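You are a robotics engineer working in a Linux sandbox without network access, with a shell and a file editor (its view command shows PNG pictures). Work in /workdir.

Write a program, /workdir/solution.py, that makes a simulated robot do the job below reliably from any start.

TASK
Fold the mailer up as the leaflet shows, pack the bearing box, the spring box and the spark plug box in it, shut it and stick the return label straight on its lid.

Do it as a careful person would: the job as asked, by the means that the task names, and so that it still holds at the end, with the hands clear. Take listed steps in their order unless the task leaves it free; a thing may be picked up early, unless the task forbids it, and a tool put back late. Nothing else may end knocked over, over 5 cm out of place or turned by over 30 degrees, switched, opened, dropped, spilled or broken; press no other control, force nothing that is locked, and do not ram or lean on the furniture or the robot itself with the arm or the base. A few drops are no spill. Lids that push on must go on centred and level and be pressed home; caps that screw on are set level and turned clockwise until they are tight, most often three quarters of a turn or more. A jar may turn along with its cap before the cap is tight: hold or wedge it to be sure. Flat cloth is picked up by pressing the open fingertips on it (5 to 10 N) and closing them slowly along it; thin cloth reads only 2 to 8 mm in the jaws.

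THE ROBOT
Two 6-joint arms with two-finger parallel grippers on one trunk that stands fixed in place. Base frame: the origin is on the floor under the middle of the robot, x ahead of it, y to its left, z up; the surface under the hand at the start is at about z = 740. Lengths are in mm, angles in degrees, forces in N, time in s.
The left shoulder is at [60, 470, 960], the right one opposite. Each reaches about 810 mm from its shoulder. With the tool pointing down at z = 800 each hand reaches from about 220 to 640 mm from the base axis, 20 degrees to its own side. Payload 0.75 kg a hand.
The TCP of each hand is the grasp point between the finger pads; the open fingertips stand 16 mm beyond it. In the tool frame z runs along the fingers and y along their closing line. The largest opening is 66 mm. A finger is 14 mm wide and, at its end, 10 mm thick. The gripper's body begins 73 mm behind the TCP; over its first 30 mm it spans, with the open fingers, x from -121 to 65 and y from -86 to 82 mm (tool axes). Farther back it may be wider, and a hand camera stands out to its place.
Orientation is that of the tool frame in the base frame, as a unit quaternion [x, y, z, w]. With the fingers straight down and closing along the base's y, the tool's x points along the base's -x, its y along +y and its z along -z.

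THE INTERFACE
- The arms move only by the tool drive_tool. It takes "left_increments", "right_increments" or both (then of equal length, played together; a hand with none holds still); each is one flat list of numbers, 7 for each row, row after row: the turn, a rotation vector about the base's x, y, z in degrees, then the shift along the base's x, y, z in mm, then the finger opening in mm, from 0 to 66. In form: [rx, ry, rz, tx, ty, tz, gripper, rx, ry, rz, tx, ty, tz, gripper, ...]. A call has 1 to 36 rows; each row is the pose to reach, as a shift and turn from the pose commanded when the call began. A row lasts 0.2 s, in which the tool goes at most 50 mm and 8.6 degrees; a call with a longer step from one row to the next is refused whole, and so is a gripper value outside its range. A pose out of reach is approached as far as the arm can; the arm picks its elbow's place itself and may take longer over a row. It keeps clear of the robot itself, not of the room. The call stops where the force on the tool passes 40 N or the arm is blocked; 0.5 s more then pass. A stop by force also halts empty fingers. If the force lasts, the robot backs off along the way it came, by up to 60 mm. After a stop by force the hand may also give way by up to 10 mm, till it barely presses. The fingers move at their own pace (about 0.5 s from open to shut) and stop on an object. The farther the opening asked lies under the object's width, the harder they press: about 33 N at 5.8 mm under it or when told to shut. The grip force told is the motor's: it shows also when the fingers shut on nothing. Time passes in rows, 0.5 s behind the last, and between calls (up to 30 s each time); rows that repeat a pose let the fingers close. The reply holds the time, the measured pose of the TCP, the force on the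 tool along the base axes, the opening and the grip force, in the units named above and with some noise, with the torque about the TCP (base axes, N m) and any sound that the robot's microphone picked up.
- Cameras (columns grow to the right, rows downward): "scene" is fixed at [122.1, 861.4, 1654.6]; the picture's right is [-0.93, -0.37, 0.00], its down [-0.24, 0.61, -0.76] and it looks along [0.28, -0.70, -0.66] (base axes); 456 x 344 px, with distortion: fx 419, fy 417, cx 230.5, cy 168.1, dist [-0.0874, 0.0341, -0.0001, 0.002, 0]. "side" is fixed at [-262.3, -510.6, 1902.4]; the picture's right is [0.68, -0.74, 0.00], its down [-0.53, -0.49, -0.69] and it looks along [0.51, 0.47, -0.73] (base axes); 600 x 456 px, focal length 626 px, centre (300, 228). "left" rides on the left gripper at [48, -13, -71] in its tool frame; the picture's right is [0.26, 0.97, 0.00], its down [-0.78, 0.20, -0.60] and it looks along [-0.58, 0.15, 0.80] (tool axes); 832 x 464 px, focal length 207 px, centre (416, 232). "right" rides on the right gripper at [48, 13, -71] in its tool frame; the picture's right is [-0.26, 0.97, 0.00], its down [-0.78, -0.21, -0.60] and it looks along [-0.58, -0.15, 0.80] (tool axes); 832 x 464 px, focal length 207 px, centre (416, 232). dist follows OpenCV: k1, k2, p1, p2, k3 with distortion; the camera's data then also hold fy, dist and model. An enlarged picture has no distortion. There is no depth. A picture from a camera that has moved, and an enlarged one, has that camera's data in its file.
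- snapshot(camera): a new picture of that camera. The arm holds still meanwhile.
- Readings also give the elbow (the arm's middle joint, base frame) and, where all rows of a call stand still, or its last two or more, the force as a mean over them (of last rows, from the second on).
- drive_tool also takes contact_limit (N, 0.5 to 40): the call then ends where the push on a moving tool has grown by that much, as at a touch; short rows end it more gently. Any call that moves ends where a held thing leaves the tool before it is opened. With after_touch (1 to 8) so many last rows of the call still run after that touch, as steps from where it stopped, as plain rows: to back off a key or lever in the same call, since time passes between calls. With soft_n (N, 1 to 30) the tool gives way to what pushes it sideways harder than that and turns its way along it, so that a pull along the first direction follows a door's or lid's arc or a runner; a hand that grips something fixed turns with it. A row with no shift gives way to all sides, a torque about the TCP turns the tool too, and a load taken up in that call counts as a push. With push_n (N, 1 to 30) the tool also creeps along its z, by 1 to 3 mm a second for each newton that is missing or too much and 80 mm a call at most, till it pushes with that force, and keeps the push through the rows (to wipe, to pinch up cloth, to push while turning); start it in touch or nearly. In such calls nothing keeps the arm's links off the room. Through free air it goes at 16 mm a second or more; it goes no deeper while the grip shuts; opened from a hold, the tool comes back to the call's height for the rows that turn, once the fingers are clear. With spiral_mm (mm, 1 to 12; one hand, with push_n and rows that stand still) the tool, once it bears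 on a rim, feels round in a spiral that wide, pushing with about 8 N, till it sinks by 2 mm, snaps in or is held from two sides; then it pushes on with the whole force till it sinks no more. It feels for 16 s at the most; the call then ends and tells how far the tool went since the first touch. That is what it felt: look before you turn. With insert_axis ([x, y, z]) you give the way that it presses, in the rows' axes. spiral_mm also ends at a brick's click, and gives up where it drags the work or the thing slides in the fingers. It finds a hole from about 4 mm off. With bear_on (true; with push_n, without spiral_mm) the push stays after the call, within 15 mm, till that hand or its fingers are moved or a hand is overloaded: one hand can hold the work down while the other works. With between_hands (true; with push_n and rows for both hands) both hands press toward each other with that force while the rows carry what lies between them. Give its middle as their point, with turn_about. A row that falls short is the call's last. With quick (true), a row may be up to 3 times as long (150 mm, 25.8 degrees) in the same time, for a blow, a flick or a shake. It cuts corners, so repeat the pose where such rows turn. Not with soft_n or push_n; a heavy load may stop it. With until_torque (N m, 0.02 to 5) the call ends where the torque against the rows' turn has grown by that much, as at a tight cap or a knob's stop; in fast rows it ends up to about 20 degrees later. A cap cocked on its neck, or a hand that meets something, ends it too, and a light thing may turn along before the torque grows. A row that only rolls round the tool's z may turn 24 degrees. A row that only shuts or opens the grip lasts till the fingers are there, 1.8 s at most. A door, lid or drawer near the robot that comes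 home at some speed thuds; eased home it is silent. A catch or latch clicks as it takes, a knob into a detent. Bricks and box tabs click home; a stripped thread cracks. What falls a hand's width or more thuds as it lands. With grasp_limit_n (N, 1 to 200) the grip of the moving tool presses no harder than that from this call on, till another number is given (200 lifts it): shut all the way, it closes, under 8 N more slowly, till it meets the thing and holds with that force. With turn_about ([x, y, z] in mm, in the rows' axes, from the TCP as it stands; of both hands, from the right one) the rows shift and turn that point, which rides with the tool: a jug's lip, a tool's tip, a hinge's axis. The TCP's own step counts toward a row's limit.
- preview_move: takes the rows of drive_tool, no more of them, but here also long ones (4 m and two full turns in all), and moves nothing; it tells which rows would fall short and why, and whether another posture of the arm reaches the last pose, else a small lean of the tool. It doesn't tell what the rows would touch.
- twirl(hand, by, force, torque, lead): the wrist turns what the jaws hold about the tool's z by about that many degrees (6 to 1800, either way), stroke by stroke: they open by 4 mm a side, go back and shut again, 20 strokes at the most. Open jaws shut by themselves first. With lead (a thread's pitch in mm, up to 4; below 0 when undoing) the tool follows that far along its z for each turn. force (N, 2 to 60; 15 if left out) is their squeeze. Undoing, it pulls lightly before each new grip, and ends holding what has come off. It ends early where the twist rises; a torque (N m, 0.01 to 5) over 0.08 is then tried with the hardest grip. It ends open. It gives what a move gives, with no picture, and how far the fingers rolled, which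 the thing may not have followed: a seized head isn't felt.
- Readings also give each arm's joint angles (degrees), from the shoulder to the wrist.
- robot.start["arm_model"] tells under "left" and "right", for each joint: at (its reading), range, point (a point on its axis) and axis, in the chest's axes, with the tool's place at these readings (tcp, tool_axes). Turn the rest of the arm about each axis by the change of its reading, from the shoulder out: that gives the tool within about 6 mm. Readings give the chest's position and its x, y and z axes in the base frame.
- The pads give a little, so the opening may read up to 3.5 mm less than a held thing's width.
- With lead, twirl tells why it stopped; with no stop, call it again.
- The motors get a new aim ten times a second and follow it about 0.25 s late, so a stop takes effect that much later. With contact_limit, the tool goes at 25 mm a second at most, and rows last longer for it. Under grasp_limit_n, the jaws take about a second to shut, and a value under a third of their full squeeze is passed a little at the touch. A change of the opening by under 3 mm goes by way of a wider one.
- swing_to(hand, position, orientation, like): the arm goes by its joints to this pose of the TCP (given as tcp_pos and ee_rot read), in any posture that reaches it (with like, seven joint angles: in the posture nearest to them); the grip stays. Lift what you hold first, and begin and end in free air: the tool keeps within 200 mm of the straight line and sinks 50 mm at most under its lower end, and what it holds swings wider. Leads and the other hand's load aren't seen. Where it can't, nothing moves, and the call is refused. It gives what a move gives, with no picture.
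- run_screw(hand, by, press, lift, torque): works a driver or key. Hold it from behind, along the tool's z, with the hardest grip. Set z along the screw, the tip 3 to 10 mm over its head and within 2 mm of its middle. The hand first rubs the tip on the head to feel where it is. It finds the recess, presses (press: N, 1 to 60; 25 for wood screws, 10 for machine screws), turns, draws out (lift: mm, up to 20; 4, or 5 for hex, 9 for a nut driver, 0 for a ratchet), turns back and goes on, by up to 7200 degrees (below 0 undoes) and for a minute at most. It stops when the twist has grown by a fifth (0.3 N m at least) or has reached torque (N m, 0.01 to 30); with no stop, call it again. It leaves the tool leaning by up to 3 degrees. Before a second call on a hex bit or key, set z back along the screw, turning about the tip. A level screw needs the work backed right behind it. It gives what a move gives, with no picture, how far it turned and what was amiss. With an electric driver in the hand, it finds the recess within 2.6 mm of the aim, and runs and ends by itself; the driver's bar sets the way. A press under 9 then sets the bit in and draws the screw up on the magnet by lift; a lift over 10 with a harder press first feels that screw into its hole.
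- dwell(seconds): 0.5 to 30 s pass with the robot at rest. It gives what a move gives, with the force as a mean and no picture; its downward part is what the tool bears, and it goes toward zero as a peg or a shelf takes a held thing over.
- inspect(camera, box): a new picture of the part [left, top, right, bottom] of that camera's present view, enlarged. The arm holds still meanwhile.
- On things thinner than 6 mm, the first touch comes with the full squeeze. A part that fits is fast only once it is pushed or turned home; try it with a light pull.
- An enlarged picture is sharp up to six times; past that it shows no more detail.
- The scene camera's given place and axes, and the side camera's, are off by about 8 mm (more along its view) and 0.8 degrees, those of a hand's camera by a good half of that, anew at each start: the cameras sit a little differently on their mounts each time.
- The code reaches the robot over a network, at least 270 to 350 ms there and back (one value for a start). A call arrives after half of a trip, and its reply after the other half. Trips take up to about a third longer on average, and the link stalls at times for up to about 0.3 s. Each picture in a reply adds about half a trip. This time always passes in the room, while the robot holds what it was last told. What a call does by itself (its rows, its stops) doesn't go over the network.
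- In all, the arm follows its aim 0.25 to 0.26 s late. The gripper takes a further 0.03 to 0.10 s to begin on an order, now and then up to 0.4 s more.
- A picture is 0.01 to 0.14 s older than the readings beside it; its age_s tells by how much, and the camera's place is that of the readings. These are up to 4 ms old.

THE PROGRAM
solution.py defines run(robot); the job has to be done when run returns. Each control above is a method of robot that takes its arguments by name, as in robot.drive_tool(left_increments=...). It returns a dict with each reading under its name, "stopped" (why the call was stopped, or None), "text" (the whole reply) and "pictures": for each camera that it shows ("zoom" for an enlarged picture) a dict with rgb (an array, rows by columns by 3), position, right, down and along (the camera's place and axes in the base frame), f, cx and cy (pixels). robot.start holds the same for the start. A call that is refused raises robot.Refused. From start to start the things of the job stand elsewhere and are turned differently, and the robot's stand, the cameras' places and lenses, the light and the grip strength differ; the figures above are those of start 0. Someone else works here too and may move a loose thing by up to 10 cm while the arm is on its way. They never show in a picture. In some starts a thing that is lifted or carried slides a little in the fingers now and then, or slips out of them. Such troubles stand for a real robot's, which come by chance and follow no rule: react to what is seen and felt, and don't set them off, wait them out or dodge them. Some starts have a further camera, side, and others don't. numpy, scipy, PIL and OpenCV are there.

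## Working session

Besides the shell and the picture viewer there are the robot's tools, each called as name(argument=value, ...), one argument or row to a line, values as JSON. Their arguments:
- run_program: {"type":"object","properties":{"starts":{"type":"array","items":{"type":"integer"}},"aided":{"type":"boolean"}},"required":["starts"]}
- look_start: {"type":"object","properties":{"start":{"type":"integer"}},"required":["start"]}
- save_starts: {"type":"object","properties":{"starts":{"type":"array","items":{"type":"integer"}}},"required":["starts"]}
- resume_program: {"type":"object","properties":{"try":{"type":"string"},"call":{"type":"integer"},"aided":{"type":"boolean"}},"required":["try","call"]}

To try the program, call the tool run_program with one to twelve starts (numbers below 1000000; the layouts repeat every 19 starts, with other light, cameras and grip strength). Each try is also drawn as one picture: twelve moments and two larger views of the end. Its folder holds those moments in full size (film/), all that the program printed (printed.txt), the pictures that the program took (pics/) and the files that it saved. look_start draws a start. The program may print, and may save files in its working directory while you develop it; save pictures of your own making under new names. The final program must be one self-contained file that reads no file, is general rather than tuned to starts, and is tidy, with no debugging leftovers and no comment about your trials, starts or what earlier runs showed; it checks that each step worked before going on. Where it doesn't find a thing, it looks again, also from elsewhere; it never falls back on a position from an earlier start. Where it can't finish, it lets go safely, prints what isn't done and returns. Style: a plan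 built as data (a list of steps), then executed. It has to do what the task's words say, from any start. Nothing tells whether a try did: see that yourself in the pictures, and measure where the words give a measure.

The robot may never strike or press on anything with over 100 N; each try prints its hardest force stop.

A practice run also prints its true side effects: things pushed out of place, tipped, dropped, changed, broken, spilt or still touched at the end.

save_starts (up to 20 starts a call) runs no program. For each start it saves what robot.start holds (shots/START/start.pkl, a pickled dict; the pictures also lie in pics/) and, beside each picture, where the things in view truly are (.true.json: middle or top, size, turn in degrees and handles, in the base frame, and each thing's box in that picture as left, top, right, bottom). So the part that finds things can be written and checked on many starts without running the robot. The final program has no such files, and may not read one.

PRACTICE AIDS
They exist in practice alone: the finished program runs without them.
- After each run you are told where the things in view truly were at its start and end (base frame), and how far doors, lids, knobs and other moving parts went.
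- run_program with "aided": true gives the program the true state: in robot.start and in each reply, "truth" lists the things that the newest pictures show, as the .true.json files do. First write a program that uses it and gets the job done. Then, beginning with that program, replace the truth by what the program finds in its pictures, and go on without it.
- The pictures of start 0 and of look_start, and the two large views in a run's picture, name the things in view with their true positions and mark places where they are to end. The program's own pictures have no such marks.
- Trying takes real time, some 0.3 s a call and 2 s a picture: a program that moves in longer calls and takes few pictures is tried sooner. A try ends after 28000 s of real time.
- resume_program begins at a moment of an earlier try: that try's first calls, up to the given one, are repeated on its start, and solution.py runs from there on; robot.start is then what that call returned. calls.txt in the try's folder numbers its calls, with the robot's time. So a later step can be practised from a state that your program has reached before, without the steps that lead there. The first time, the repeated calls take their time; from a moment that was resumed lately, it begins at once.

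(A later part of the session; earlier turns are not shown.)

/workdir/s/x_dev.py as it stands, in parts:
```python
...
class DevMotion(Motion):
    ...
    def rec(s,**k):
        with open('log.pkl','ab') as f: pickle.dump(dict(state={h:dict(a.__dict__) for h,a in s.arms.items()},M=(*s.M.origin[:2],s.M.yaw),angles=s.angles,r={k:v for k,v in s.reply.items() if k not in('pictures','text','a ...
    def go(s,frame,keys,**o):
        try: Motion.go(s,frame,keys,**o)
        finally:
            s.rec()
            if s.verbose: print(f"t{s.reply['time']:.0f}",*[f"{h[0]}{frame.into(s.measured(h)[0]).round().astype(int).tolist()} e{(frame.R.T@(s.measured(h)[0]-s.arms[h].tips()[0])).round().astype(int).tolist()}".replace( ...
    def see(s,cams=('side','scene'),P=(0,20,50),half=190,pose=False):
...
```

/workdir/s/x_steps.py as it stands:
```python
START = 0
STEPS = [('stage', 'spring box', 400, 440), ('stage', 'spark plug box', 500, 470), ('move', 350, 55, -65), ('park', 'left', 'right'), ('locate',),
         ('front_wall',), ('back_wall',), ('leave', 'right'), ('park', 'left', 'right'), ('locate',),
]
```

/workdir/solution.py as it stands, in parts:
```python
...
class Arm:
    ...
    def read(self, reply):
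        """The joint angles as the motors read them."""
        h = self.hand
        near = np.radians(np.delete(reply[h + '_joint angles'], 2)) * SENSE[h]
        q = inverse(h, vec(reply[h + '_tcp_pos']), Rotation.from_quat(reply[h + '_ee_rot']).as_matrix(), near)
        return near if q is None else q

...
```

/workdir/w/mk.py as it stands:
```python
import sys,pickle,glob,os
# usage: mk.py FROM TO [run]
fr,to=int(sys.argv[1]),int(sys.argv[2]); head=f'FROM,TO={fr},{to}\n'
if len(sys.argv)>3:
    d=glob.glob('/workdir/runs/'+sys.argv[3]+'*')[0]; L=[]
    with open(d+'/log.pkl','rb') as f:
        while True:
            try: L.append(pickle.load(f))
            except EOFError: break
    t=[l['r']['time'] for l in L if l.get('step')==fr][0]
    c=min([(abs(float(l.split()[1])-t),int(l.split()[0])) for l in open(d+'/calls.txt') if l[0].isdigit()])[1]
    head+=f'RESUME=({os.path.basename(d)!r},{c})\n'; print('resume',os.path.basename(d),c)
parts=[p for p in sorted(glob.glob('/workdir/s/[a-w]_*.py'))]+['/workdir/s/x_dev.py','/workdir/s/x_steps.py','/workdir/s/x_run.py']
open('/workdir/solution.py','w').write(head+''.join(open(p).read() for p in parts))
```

View /workdir/runs/029_start0/film.png

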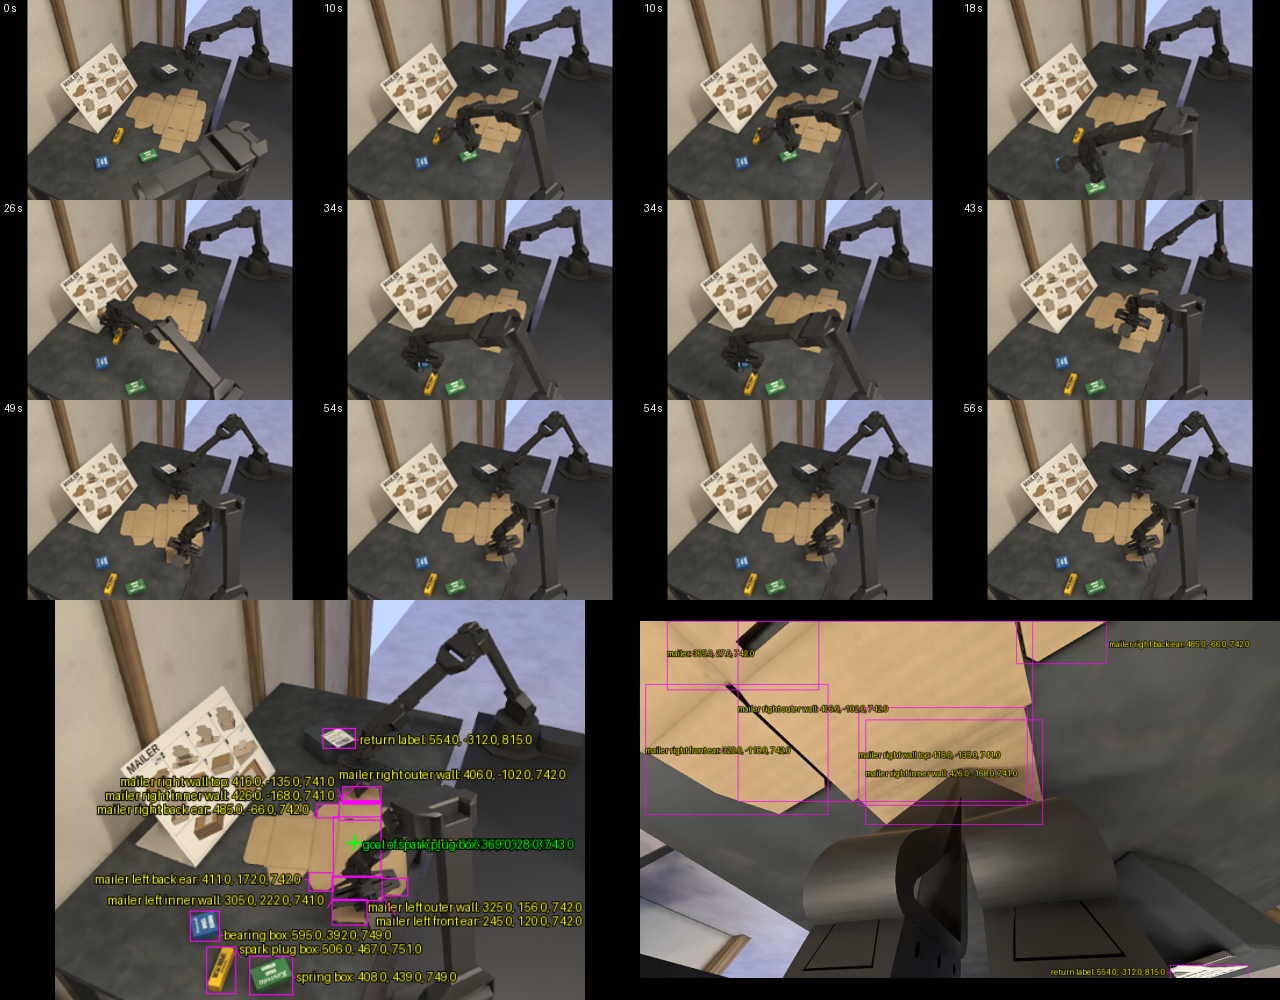

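```bash
cd /workdir && python3 - <<'E'
s=open('/workdir/s/x_dev.py').read()
s=s.replace("if not l.startswith(('left','right','chest','time'))]","if not l.startswith(('left_','right_','chest','time','stops so')) ]")
s=s.replace("if k not in('pictures','text','arm_model')}","if k not in('pictures','arm_model')}")
open('/workdir/s/x_dev.py','w').write(s)
E
python3 w/mk.py 2 3 029; cat >> solution.py <<'E'
    print(j.m.reply['text']); print({k:v for k,v in j.m.reply.items() if k not in ('text','pictures','truth')})
E
```

```text
resume 029_start0 10
```

resume_program(
  try="029_start0",
  call=10,
  aided=true,
)

```text
start 0: the program ran to its end; ended at 47 s after 3 calls; force stops 0; side effects: return box right inner is still touched; return box left inner is still touched; picture: runs/030_start0/film.png
truly, at the start (base frame, mm): mailer middle [374.0, -22.0, 741.0], turned -84.0 degrees; bearing box middle [595.0, 392.0, 749.0], turned -48.0 degrees; mailer inside top [378.0, -21.0, 743.0], turned -84.0 degrees; spring box middle [424.0, 280.0, 749.0], turned 48.0 degrees; spark plug box middle [605.0, 232.0, 751.0], turned 101.0 degrees; return label middle [554.0, -312.0, 815.0], turned -120.0 degrees; mailer front wall middle [287.0, -30.0, 741.0], turned to 0.0 degrees (shut 90.0, open 0.0); mailer right outer wall middle [388.0, -156.0, 741.0], turned to -0.0 degrees (shut 90.0, open 0.0); mailer right front ear middle [300.0, -155.0, 741.0], turned to -0.0 degrees (shut 90.0, open 0.0); mailer right wall top middle [391.0, -191.0, 741.0], turned to 0.0 degrees (shut 90.0, open 0.0); mailer back wall middle [462.0, -13.0, 741.0], turned to -0.0 degrees (shut 90.0, open 0.0); mailer right back ear middle [473.0, -138.0, 741.0], turned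 to 0.0 degrees (shut 90.0, open 0.0); mailer right inner wall middle [394.0, -225.0, 741.0], turned to 0.0 degrees (shut 90.0, open 0.0); mailer left front ear middle [276.0, 94.0, 741.0], turned to -0.0 degrees (shut 90.0, open 0.0); mailer left outer wall middle [361.0, 113.0, 741.0], turned to -0.0 degrees (shut 90.0, open 0.0); mailer left back ear middle [448.0, 111.0, 741.0], turned to 0.0 degrees (shut 90.0, open 0.0)
truly, at the end (base frame, mm): mailer middle [368.0, 39.0, 742.0], turned -71.0 degrees; bearing box middle [595.0, 392.0, 749.0], turned -48.0 degrees; mailer inside top [372.0, 41.0, 743.0], turned -71.0 degrees; spring box middle [408.0, 439.0, 749.0], turned 47.0 degrees; spark plug box middle [505.0, 467.0, 751.0], turned 101.0 degrees; return label middle [554.0, -312.0, 815.0], turned -120.0 degrees; mailer right inner wall middle [436.0, -153.0, 741.0], turned to 0.2 degrees (shut 90.0, open 0.0); mailer right wall top middle [424.0, -121.0, 741.0], turned to -0.1 degrees (shut 90.0, open 0.0); mailer left inner wall middle [301.0, 232.0, 741.0], turned to 0.0 degrees (shut 90.0, open 0.0); mailer left wall top middle [312.0, 200.0, 741.0], turned to -0.0 degrees (shut 90.0, open 0.0); mailer right outer wall middle [413.0, -88.0, 741.0], turned to -0.0 degrees (shut 90.0, open 0.0); mailer left outer wall middle [324.0, 167.0, 742.0], turned to -0.0 degrees (shut 90.0, open 0.0); mailer right back ear middle [491.0, -50.0, 742.0], turned to 0.1 degrees (shut 90.0, open 0.0); mailer left front ear middle [245.0, 129.0, 742.0], turned to 0.0 degrees (shut 90.0, open 0.0); mailer right front ear middle [328.0, -107.0, 742.0], turned to 0.0 degrees (shut 90.0, open 0.0); mailer left back ear middle [409.0, 186.0, 742.0], turned to 0.0 degrees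 (shut 90.0, open 0.0)
truly, parts that move: mailer front wall turns from 90 (shut) to 0 (open) degrees: 0 at the start, 0 to 0 on the way, 0 at the end; mailer right outer wall turns from 90 (shut) to 0 (open) degrees: -0 at the start, -0 to -0 on the way, -0 at the end; mailer right front ear turns from 90 (shut) to 0 (open) degrees: -0 at the start, -0 to -0 on the way, 0 at the end; mailer right wall top turns from 90 (shut) to 0 (open) degrees: 0 at the start, -0.1 to 0 on the way, -0.1 at the end; mailer back wall turns from 90 (shut) to 0 (open) degrees: -0 at the start, -0 to -0 on the way, -0 at the end; mailer right back ear turns from 90 (shut) to 0 (open) degrees: 0 at the start, 0 to 0.1 on the way, 0.1 at the end; mailer right inner wall turns from 90 (shut) to 0 (open) degrees: 0 at the start, 0 to 0.2 on the way, 0.2 at the end; mailer left front ear turns from 90 (shut) to 0 (open) degrees: -0 at the start, -0 to -0 on the way, 0 at the end
[-1,0,-1] left joints allow a turn about the tool's z of: [310.0, -40.0] right joints allow a turn about the tool's z of: [50.0, -300.0]
t47 l[271,236,743] e[7,-3,-81] r[436,-134,743] e[1,-5,-81] left hand out of reach, approached as far as the arm can: row 17 (row 17: the arm would meet the robot's body; short by 11.0 mm and 0.0 degrees) left joints allow a turn about the tool's z of: [0.0, -30.0] right joints allow a turn about the tool's z of: [40.0, -300.0]
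time: 46.8
left_tcp_pos: [271.9, 229.2, 761.2]
left_ee_rot: [-0.69, 0.719, -0.081, 0.002]
left_force: [4.7, -1.9, 2.0]
left_wrist_torque: [0.17, 0.17, 0.04]
left_opening: 0.0
left_finger_force: 25.9
left_joint angles: [49.1, 18.5, 0.0, 134.4, -2.1, 17.7, 138.6]
left_elbow: [157.6, 354.5, 1225.5]
left hand out of reach, approached as far as the arm can: row 17 (row 17: the arm would meet the robot's body; short by 11.0 mm and 0.0 degrees)
right_tcp_pos: [437.5, -134.2, 759.9]
right_ee_rot: [0.711, 0.7, 0.066, 0.002]
right_force: [-6.9, -11.5, 8.6]
right_wrist_torque: [-0.06, -0.08, 0.0]
right_opening: 0.1
right_finger_force: 25.5
right_joint angles: [41.6, 41.7, 0.0, 86.8, 0.2, 44.0, 132.4]
right_elbow: [241.8, -308.8, 1143.5]
left joints allow a turn about the tool's z of: [0.0, -30.0]
right joints allow a turn about the tool's z of: [40.0, -300.0]
chest position: [-0.4, 0.1, 959.9]
chest axes: [[1.0, 0.0, 0.0002], [0.0, 1.0, 0.0001], [-0.0002, -0.0001, 1.0]]
{'stopped': None, 'time': 46.8, 'left_tcp_pos': [271.9, 229.2, 761.2], 'left_ee_rot': [-0.69, 0.719, -0.081, 0.002], 'left_force': [4.7, -1.9, 2.0], 'left_wrist_torque': [0.17, 0.17, 0.04], 'left_opening': 0.0, 'left_finger_force': 25.9, 'left_joint angles': [49.1, 18.5, 0.0, 134.4, -2.1, 17.7, 138.6], 'left_elbow': [157.6, 354.5, 1225.5], 'left hand out of reach, approached as far as the arm can': "row 17 (row 17: the arm would meet the robot's body; short by 11.0 mm and 0.0 degrees)", 'right_tcp_pos': [437.5, -134.2, 759.9], 'right_ee_rot': [0.711, 0.7, 0.066, 0.002], 'right_force': [-6.9, -11.5, 8.6], 'right_wrist_torque': [-0.06, -0.08, 0.0], 'right_opening': 0.1, 'right_finger_force': 25.5, 'right_joint angles': [41.6, 41.7, 0.0, 86.8, 0.2, 44.0, 132.4], 'right_elbow': [241.8, -308.8, 1143.5], "left joints allow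 a turn about the tool's z of": [0.0, -30.0], "right joints allow a turn about the tool's z of": [40.0, -300.0], 'chest position': [-0.4, 0.1, 959.9], 'chest axes': [[1.0, 0.0, 0.0002], [0.0, 1.0, 0.0001], [-0.0002, -0.0001, 1.0]]}
```

```bash
cd /workdir; ls; ls s w; wc -l s/*.py w/*.py
```

```text
pics
runs
s
shots
solution.py
start0
w
s:
a_geo.py
b_bot.py
d_fold.py
x_dev.py
x_dry.py
x_run.py
x_steps.py

w:
a.png
b.png
cal.py
dry.py
exp.py
f.txt
fits.pkl
geo.py
kin.py
last.sh
lib0.py
lib1.py
mk.py
mont.py
o1.txt
o2.txt
p.sh
t.py
t2.py
  261 s/a_geo.py
  127 s/b_bot.py
  164 s/d_fold.py
   55 s/x_dev.py
   78 s/x_dry.py
   25 s/x_run.py
    4 s/x_steps.py
   62 w/cal.py
   25 w/dry.py
   19 w/exp.py
   15 w/geo.py
   26 w/kin.py
  107 w/lib0.py
  169 w/lib1.py
   14 w/mk.py
   14 w/mont.py
   30 w/t.py
   26 w/t2.py
 1221 total
```

```bash
cd /workdir; cat s/a_geo.py s/b_bot.py
```

```text
import itertools

import cv2
import numpy as np
from scipy.ndimage import map_coordinates
from scipy.optimize import least_squares
from scipy.spatial import ConvexHull
from scipy.spatial.transform import Rotation

HANDS = ('left', 'right')
TABLE = 740.0
X, Y, Z = np.eye(3)


class Failed(Exception):
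    """A step did not come off."""


# ---------------------------------------------------------------- geometry

def vec(*a):
    return np.array(a, float).ravel()


def unit(v):
    v = np.asarray(v, float)
    return v / np.linalg.norm(v)


def sind(a):
    return np.sin(np.radians(a))


def cosd(a):
    return np.cos(np.radians(a))


def wrap(a, period=360):
    return (a + period / 2) % period - period / 2


def turn(rotvec):
    """Matrix of a rotation vector in degrees."""
    return cv2.Rodrigues(np.radians(np.asarray(rotvec, float)))[0]


def rotvec(R):
    return np.degrees(Rotation.from_matrix(R).as_rotvec())


def aim(body, camera):
    """Tool axes, from the way from fingertips to wrist and the side that the camera is on."""
    z = -unit(body)
    x = unit(vec(camera) - z * (z @ vec(camera)))
    return np.column_stack([x, np.cross(z, x), z])


def lean(x, y):
    """The direction that leans from the vertical by these angles toward x and y."""
    return unit([np.tan(np.radians(x)), np.tan(np.radians(y)), 1])


def polar(azimuth, elevation=0):
    return vec(cosd(elevation) * cosd(azimuth), cosd(elevation) * sind(azimuth), sind(elevation))


class Frame:
    """A place and heading on the table."""

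    def __init__(self, x=0, y=0, yaw=0, z=TABLE):
        self.origin, self.yaw, self.R = vec(x, y, z), yaw, turn(Z * yaw)

    def out(self, p):
        return self.origin + np.asarray(p, float) @ self.R.T

    def into(self, p):
        return (np.asarray(p, float) - self.origin) @ self.R


WORLD = Frame(z=0)


# ---------------------------------------------------------------- the arms

TIP, FINGER, FLANK = 16.0, 9.0, 0.27
SHOULDER = {'left': vec(60, 470, 960), 'right': vec(60, -470, 960)}
SENSE = {'left': vec(-1, 1, 1, -1, 1, -1), 'right': np.ones(6)}
UPPER_ARM, FOREARM, HAND = vec(59.55, 0, 300), 300.0, 199.8
Q_MIN = np.radians([-175, -104, 2, -175, -105, -175])
Q_MAX = np.radians([175, 70, 178, 175, 126, 175])
STIFFNESS = vec(180, 260, 500, 70, 280, 10)


def about_y(a):
    c, s = np.cos(a), np.sin(a)
    return np.array([[c, 0, s], [0, 1, 0], [-s, 0, c]])


def about_z(a):
    c, s = np.cos(a), np.sin(a)
    return np.array([[c, -s, 0], [s, c, 0], [0, 0, 1]])


def chain(hand, q):
    """TCP, tool axes, and a point and the direction of each joint's axis."""
    R0 = about_z(q[0])
    R1 = R0 @ about_y(q[1])
    R2 = R1 @ about_y(q[2])
    R3 = R2 @ about_z(q[3])
    R4 = R3 @ about_y(q[4])
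    R = R4 @ about_z(q[5])
    shoulder = SHOULDER[hand]
    elbow = shoulder + R1 @ UPPER_ARM
    wrist = elbow + R2[:, 2] * FOREARM
    points = np.array([shoulder, shoulder, elbow, wrist, wrist, wrist])
    axes = np.array([Z, R0[:, 1], R0[:, 1], R2[:, 2], R3[:, 1], R4[:, 2]])
    return wrist + R[:, 2] * HAND, R, points, axes


def forward(hand, q):
    return chain(hand, q)[:2]


def inverse(hand, p, R, near=None):
    """Joint angles for a TCP pose, or None out of reach."""
    w = p - R[:, 2] * HAND - SHOULDER[hand]
    upper, crook = np.linalg.norm(UPPER_ARM), np.arctan2(UPPER_ARM[0], UPPER_ARM[2])
    c = (w @ w - upper ** 2 - FOREARM ** 2) / (2 * upper * FOREARM)
    if abs(c) > 1:
        return None
    waist, bend = np.arctan2(w[1], w[0]), np.arccos(c)
    shoulder = (np.arctan2(np.hypot(w[0], w[1]), w[2]) - crook
                - np.arctan2(FOREARM * np.sin(bend), upper + FOREARM * c))
    W = (about_z(waist) @ about_y(shoulder + bend + crook)).T @ R
    options = [vec(waist, shoulder, bend + crook, np.arctan2(s * W[1, 2], s * W[0, 2]),
                   s * np.arccos(np.clip(W[2, 2], -1, 1)), np.arctan2(s * W[2, 1], -s * W[2, 0]))
               for s in (1, -1)]
    if near is None:
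        return min(options, key=lambda q: abs(q[3]) + 0.3 * abs(q[5]) + 9 * (leeway(q) < 5))
    return min(options, key=lambda q: abs(q - near).sum())


def leeway(q):
    """Degrees to the nearest joint limit or to the stretched elbow."""
    if q is None:
        return -1.0
    return np.degrees(min((q - Q_MIN).min(), (Q_MAX - q).min(), q[2] - np.radians(20)))


def droop(hand, q):
    """How far the joints sag under the arm's weight, and how far they trail for friction."""
    _, R, points, axes = chain(hand, q)
    shoulder, elbow, wrist = points[[0, 2, 3]]
    torque = np.zeros(6)
    for mass, centre, joint in ((0.79, shoulder + (elbow - shoulder) * 0.85, 1),
                                (0.32, elbow + (wrist - elbow) * 0.35, 2),
                                (0.41, elbow + (wrist - elbow) * 0.85, 3),
                                (0.115, wrist + R[:, 2] * 47, 4),
                                (0.65, wrist + R[:, 2] * 95 - R[:, 0] * 12, 5)):
        arm = centre - points[:joint + 1]
        torque[:joint + 1] += (axes[:joint + 1, 1] * arm[:, 0] - axes[:joint + 1, 0] * arm[:, 1]) * mass * 0.00981
    sag = torque * vec(0, 0.18, 0.125, 1, 0.6, 2.8)
    play = vec(0.17, 0.43, 0.3, 0.25, 0.33, 0.2) + abs(torque) * vec(0, 0.095, 0.04, 0, 0, 0)
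    return np.radians(sag), np.radians(play)


def give(hand, q, force):
    """How far beyond their place the joints are aimed for the fingertips to push with this force."""
    p, R, points, axes = chain(hand, q)
    return np.cross(axes, (p + R[:, 2] * TIP - points) / 1000) @ force / STIFFNESS


def block(x, y, z):
    return np.array(list(itertools.product(x, y, z)), float)


def gripper_parts(opening):
    """The corners of the gripper's convex parts, in tool axes from between the fingertips."""
    parts = []
    for s in (1, -1):
        parts.append(np.vstack([block((-w, w), (s * (opening / 2 + a), s * (opening / 2 + b)), [-d])
                                for d, w, a, b in ((0, 6.5, 0, 9), (30, 16, 0, 17), (66, 28, 4, 28), (89, 28, 4, 28))]))
    return parts + [block((-25, 25), (-86, 86), (-120, -89)), block((25, 68), (-28, 28), (-115, -82)),
                    block((-121, -25), (-25, 25), (-155, -102)), block((-35, 35), (-42, 42), (-240, -120))]


# ---------------------------------------------------------------- the mailer

def mirrored(half):
    return list(half) + [(-x, y) for x, y in half[::-1]]


def make_panels():
    """name: (parent, point on the hinge, the way it points when flat, outline), in the flat blank."""
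    notch = [(0.01, -109), (5, -110.3), (9, -114), (10.5, -119.5)]
    panels = {
        'base': (None, (0, 0), (0, 1), mirrored([(103.3, -56.5), (103.3, 56.5)])),
        'front': ('base', (0, -56.5), (0, -1), mirrored(notch + [(100, -119.5), (100, -56.5)])),
        'back': ('base', (0, 56.5), (0, 1), mirrored([(100, 56.5), (100, 119.5)])),
        'lid': ('back', (0, 119.5), (0, 1), mirrored([(92, 119.5), (92, 229.5)])),
        'tuck': ('lid', (0, 229.5), (0, 1),
                 mirrored([(87, 229.5), (87, 265), (84, 275), (77, 282.5), (66.5, 285.5)])),
    }
    ear = [(100, 60), (148.5, 60), (151.5, 63), (151.5, 101.5), (127, 115), (100, 117.5)]
    edge = [(173.1, -53.5), (233, -50.5), (233, -40), (236, -38), (236, -20), (233, -18)]
    side = {
        'outer': ('base', 103.3, [(103.3, -57.5), (166.2, -57.5), (166.2, 57.5), (103.3, 57.5)]),
        'top': ('outer', 166.2, [(166.2, -53.5), (173.1, -53.5), (173.1, 53.5), (166.2, 53.5)]),
        'inner': ('top', 173.1, edge + [(x, -y) for x, y in edge[::-1]]),
        'front ear': ('front', 100, [(x, -y) for x, y in ear[::-1]]),
        'back ear': ('back', 100, ear),
        'wing': ('lid', 92, [(92, 122.5), (100, 122.5), (110, 127), (122, 136), (135, 152), (145, 168),
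                             (145, 203), (92, 222)]),
    }
    for hand, s in SIDE.items():
        for name, (parent, x, outline) in side.items():
            panels[f'{hand} {name}'] = (f'{hand} {parent}' if parent in side else parent, (s * x, 0), (s, 0),
                                        [(s * a, b) for a, b in outline[::s]])
    return {name: (parent, vec(*at, CARD / 2), vec(*way, 0), np.array([(*p, CARD / 2) for p in outline]))
            for name, (parent, at, way, outline) in panels.items()}


CARD = 3.0
SIDE = {'left': -1, 'right': 1}
OTHER = {'left': 'right', 'right': 'left'}
PANELS = make_panels()


def fold_up(angles):
    """For each panel the rotation and shift from the flat blank, in the mailer's frame."""
    placed = {'base': (np.eye(3), np.zeros(3))}
    for name, (parent, at, way, _) in PANELS.items():
        if parent:
            R0, t0 = placed[parent]
            R = turn(vec(way[1], -way[0], 0) * angles.get(name, 0))
            placed[name] = R0 @ R, t0 + R0 @ (at - R @ at)
    return placed


def pave(outline, step):
    """Points along a flat outline and over its inside."""
    rim = [a + (b - a) * t for a, b in zip(outline, np.roll(outline, -1, 0))
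           for t in np.linspace(0, 1, int(np.linalg.norm(b - a) / step) + 1, endpoint=False)]
    low, high, flat = outline.min(0), outline.max(0), outline[:, :2].astype(np.float32)
    return np.array(rim + [(x, y, low[2]) for x in np.arange(low[0], high[0], step) for y in np.arange(low[1], high[1], step)
                           if cv2.pointPolygonTest(flat, (float(x), float(y)), False) > 0])


SHUT_FINGERS = np.unique(ConvexHull(np.vstack(gripper_parts(0)[:2])).equations.round(5), axis=0)


def stand_off(p, R, points, way):
    """How far along `way` the shut fingers at p must move to just touch these points, and the point touched."""
    depth = (points - p) @ R @ SHUT_FINGERS[:, :3].T + SHUT_FINGERS[:, 3]
    rate = SHUT_FINGERS[:, :3] @ (way @ R)
    rate = np.where(abs(rate) < 1e-6, 1e-6, rate)
    enter = np.where(rate > 0, depth / rate, -np.inf).max(1)
    leave = np.where(rate < 0, depth / rate, np.inf).min(1)
    i = np.where(leave > enter, leave, -np.inf).argmax()
    return leave[i], points[i]


# ---------------------------------------------------------------- moving

class Key:
    """A pose to pass through, in the frame of the move.

    p: where the point `at` (tool axes, from between the fingertips) goes; R: tool axes; grip: the opening;
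    push: the force that the fingertips exert; rows: how long it takes; swing: go there by the joints.
    """

    def __init__(self, p=None, R=None, grip=None, push=(0, 0, 0), rows=None, at=(0, 0, 0), swing=False):
        self.p, self.R, self.grip, self.push = p, R, grip, vec(push)
        self.rows, self.at, self.swing = rows, vec(at), swing


class Arm:
    """What is known of one arm: the errors of its readings, and what it was last told."""

    def __init__(self, hand):
        self.hand, self.offset, self.trail = hand, np.zeros(6), np.zeros(6)
        self.command = self.q = self.push = self.grip = None

    def read(self, reply):
        """The joint angles as the motors read them."""
        h = self.hand
        near = np.radians(np.delete(reply[h + '_joint angles'], 2)) * SENSE[h]
        q = inverse(h, vec(reply[h + '_tcp_pos']), Rotation.from_quat(reply[h + '_ee_rot']).as_matrix(), near)
        return near if q is None else q

    def tips(self, q=None):
        """The point between the fingertips and the tool axes; by default where they were last sent."""
        p, R = forward(self.hand, self.q if q is None else q)
        return p + R[:, 2] * TIP, R

    def route(self, frame, keys):
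        """Joint angles, push and opening for each row through these keys."""
        h, q, push, grip, rows = self.hand, self.q, self.push, self.grip, []
        for key in keys:
            p0, R0 = self.tips(q)
            R1 = R0 if key.R is None else frame.R @ key.R
            p1 = p0 if key.p is None else frame.out(key.p) - R1 @ key.at
            push1, grip1, q0 = frame.R @ key.push, grip if key.grip is None else key.grip, q
            if key.swing:
                q1 = inverse(h, p1 - R1[:, 2] * TIP, R1)
                if leeway(q1) < 0:
                    raise Failed(f'the {h} hand cannot reach {np.round(p1)}')
                n = key.rows or int(np.degrees(abs(q1 - q0) * vec(0.25, 0.25, 0.2, 0.14, 0.16, 0.13)).max() * 1.3) + 2
            else:
                spin = rotvec(R1 @ R0.T)
                n = key.rows or int(max(np.linalg.norm(p1 - p0) / 25, np.linalg.norm(spin) / 5)) + 1
            for t in np.arange(1, n + 1) / n:
                if key.swing:
                    q = q0 + (q1 - q0) * t
                else:
                    R = turn(spin * t) @ R0
                    near, q = q, inverse(h, p0 + (p1 - p0) * t - R[:, 2] * TIP, R, q)
                    if leeway(q) < 0 or abs(q - near).max() > 1:
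                        raise Failed(f'the {h} hand cannot go straight to {np.round(p1)}')
                rows.append((q, push + (push1 - push) * t, grip + (grip1 - grip) * t if key.rows else grip1))
            push, grip = push1, grip1
        return rows

    def advance(self, q, push, grip):
        """The pose to command so that the soft joints come to rest at q."""
        h = self.hand
        load = give(h, q, push)
        self.trail = np.clip(self.trail + np.degrees(q + load - self.q - give(h, q, self.push)) / 0.08, -1, 1)
        self.q, self.push, self.grip = q, push, grip
        sag, play = droop(h, q)
        return forward(h, q - self.offset - sag + play * self.trail + load)


class Motion:
    """Both arms, driven in true coordinates."""

    def __init__(self, robot):
        self.robot, self.reply = robot, robot.start
        self.arms = {h: Arm(h) for h in HANDS}

    def settle(self, hand):
        """Make the command known: aim the arm at where it stands."""
        arm = self.arms[hand]
        q = arm.read(self.reply)
        p, R = forward(hand, q - droop(hand, q)[0])
        self.reply = self.robot.swing_to(hand=hand, position=list(p), orientation=list(Rotation.from_matrix(R).as_quat()),
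                                         like=self.reply[hand + '_joint angles'])
        arm.command, arm.q, arm.push, arm.trail = (p, R), q + arm.offset, np.zeros(3), np.zeros(6)
        if arm.grip is None:
            arm.grip = float(np.clip(self.reply[hand + '_opening'], 0, 66))

    def measured(self, hand):
        arm = self.arms[hand]
        return arm.tips(arm.read(self.reply) + arm.offset)

    def opening(self, hand):
        return self.reply[hand + '_opening']

    def go(self, frame, keys, **options):
        """Play the keys of one hand or both together."""
        routes = {h: self.arms[h].route(frame, k) for h, k in keys.items() if k}
        last = {h: self.arms[h].command for h in routes}
        rows = []
        for i in range(max(map(len, routes.values()))):
            new = {h: self.arms[h].advance(*r[min(i, len(r) - 1)]) for h, r in routes.items()}
            steps = {h: (new[h][0] - last[h][0], rotvec(new[h][1] @ last[h][1].T)) for h in new}
            n = int(max(max(np.linalg.norm(d) / 49, np.linalg.norm(r) / 8.5) for d, r in steps.values())) + 1
            rows += [{h: (last[h][0] + d * t, turn(r * t) @ last[h][1], self.arms[h].grip) for h, (d, r) in steps.items()}
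                     for t in np.arange(1, n + 1) / n]
            last = new
        calls = -(-len(rows) // 36)
        for part in np.array_split(np.array(rows), calls):
            increments = {}
            for h in routes:
                p0, R0 = self.arms[h].command
                increments[h + '_increments'] = [float(v) for p, R, grip in (row[h] for row in part)
                                                 for v in (*rotvec(R @ R0.T), *(p - p0), grip)]
                self.arms[h].command = part[-1][h][:2]
            self.reply = self.robot.drive_tool(**increments, **options)
            if self.reply['stopped']:
                why = self.reply['stopped']
                for h in HANDS:
                    self.settle(h)
                raise Failed(why)

    def wait(self, seconds):
        self.reply = self.robot.dwell(seconds=seconds)
```

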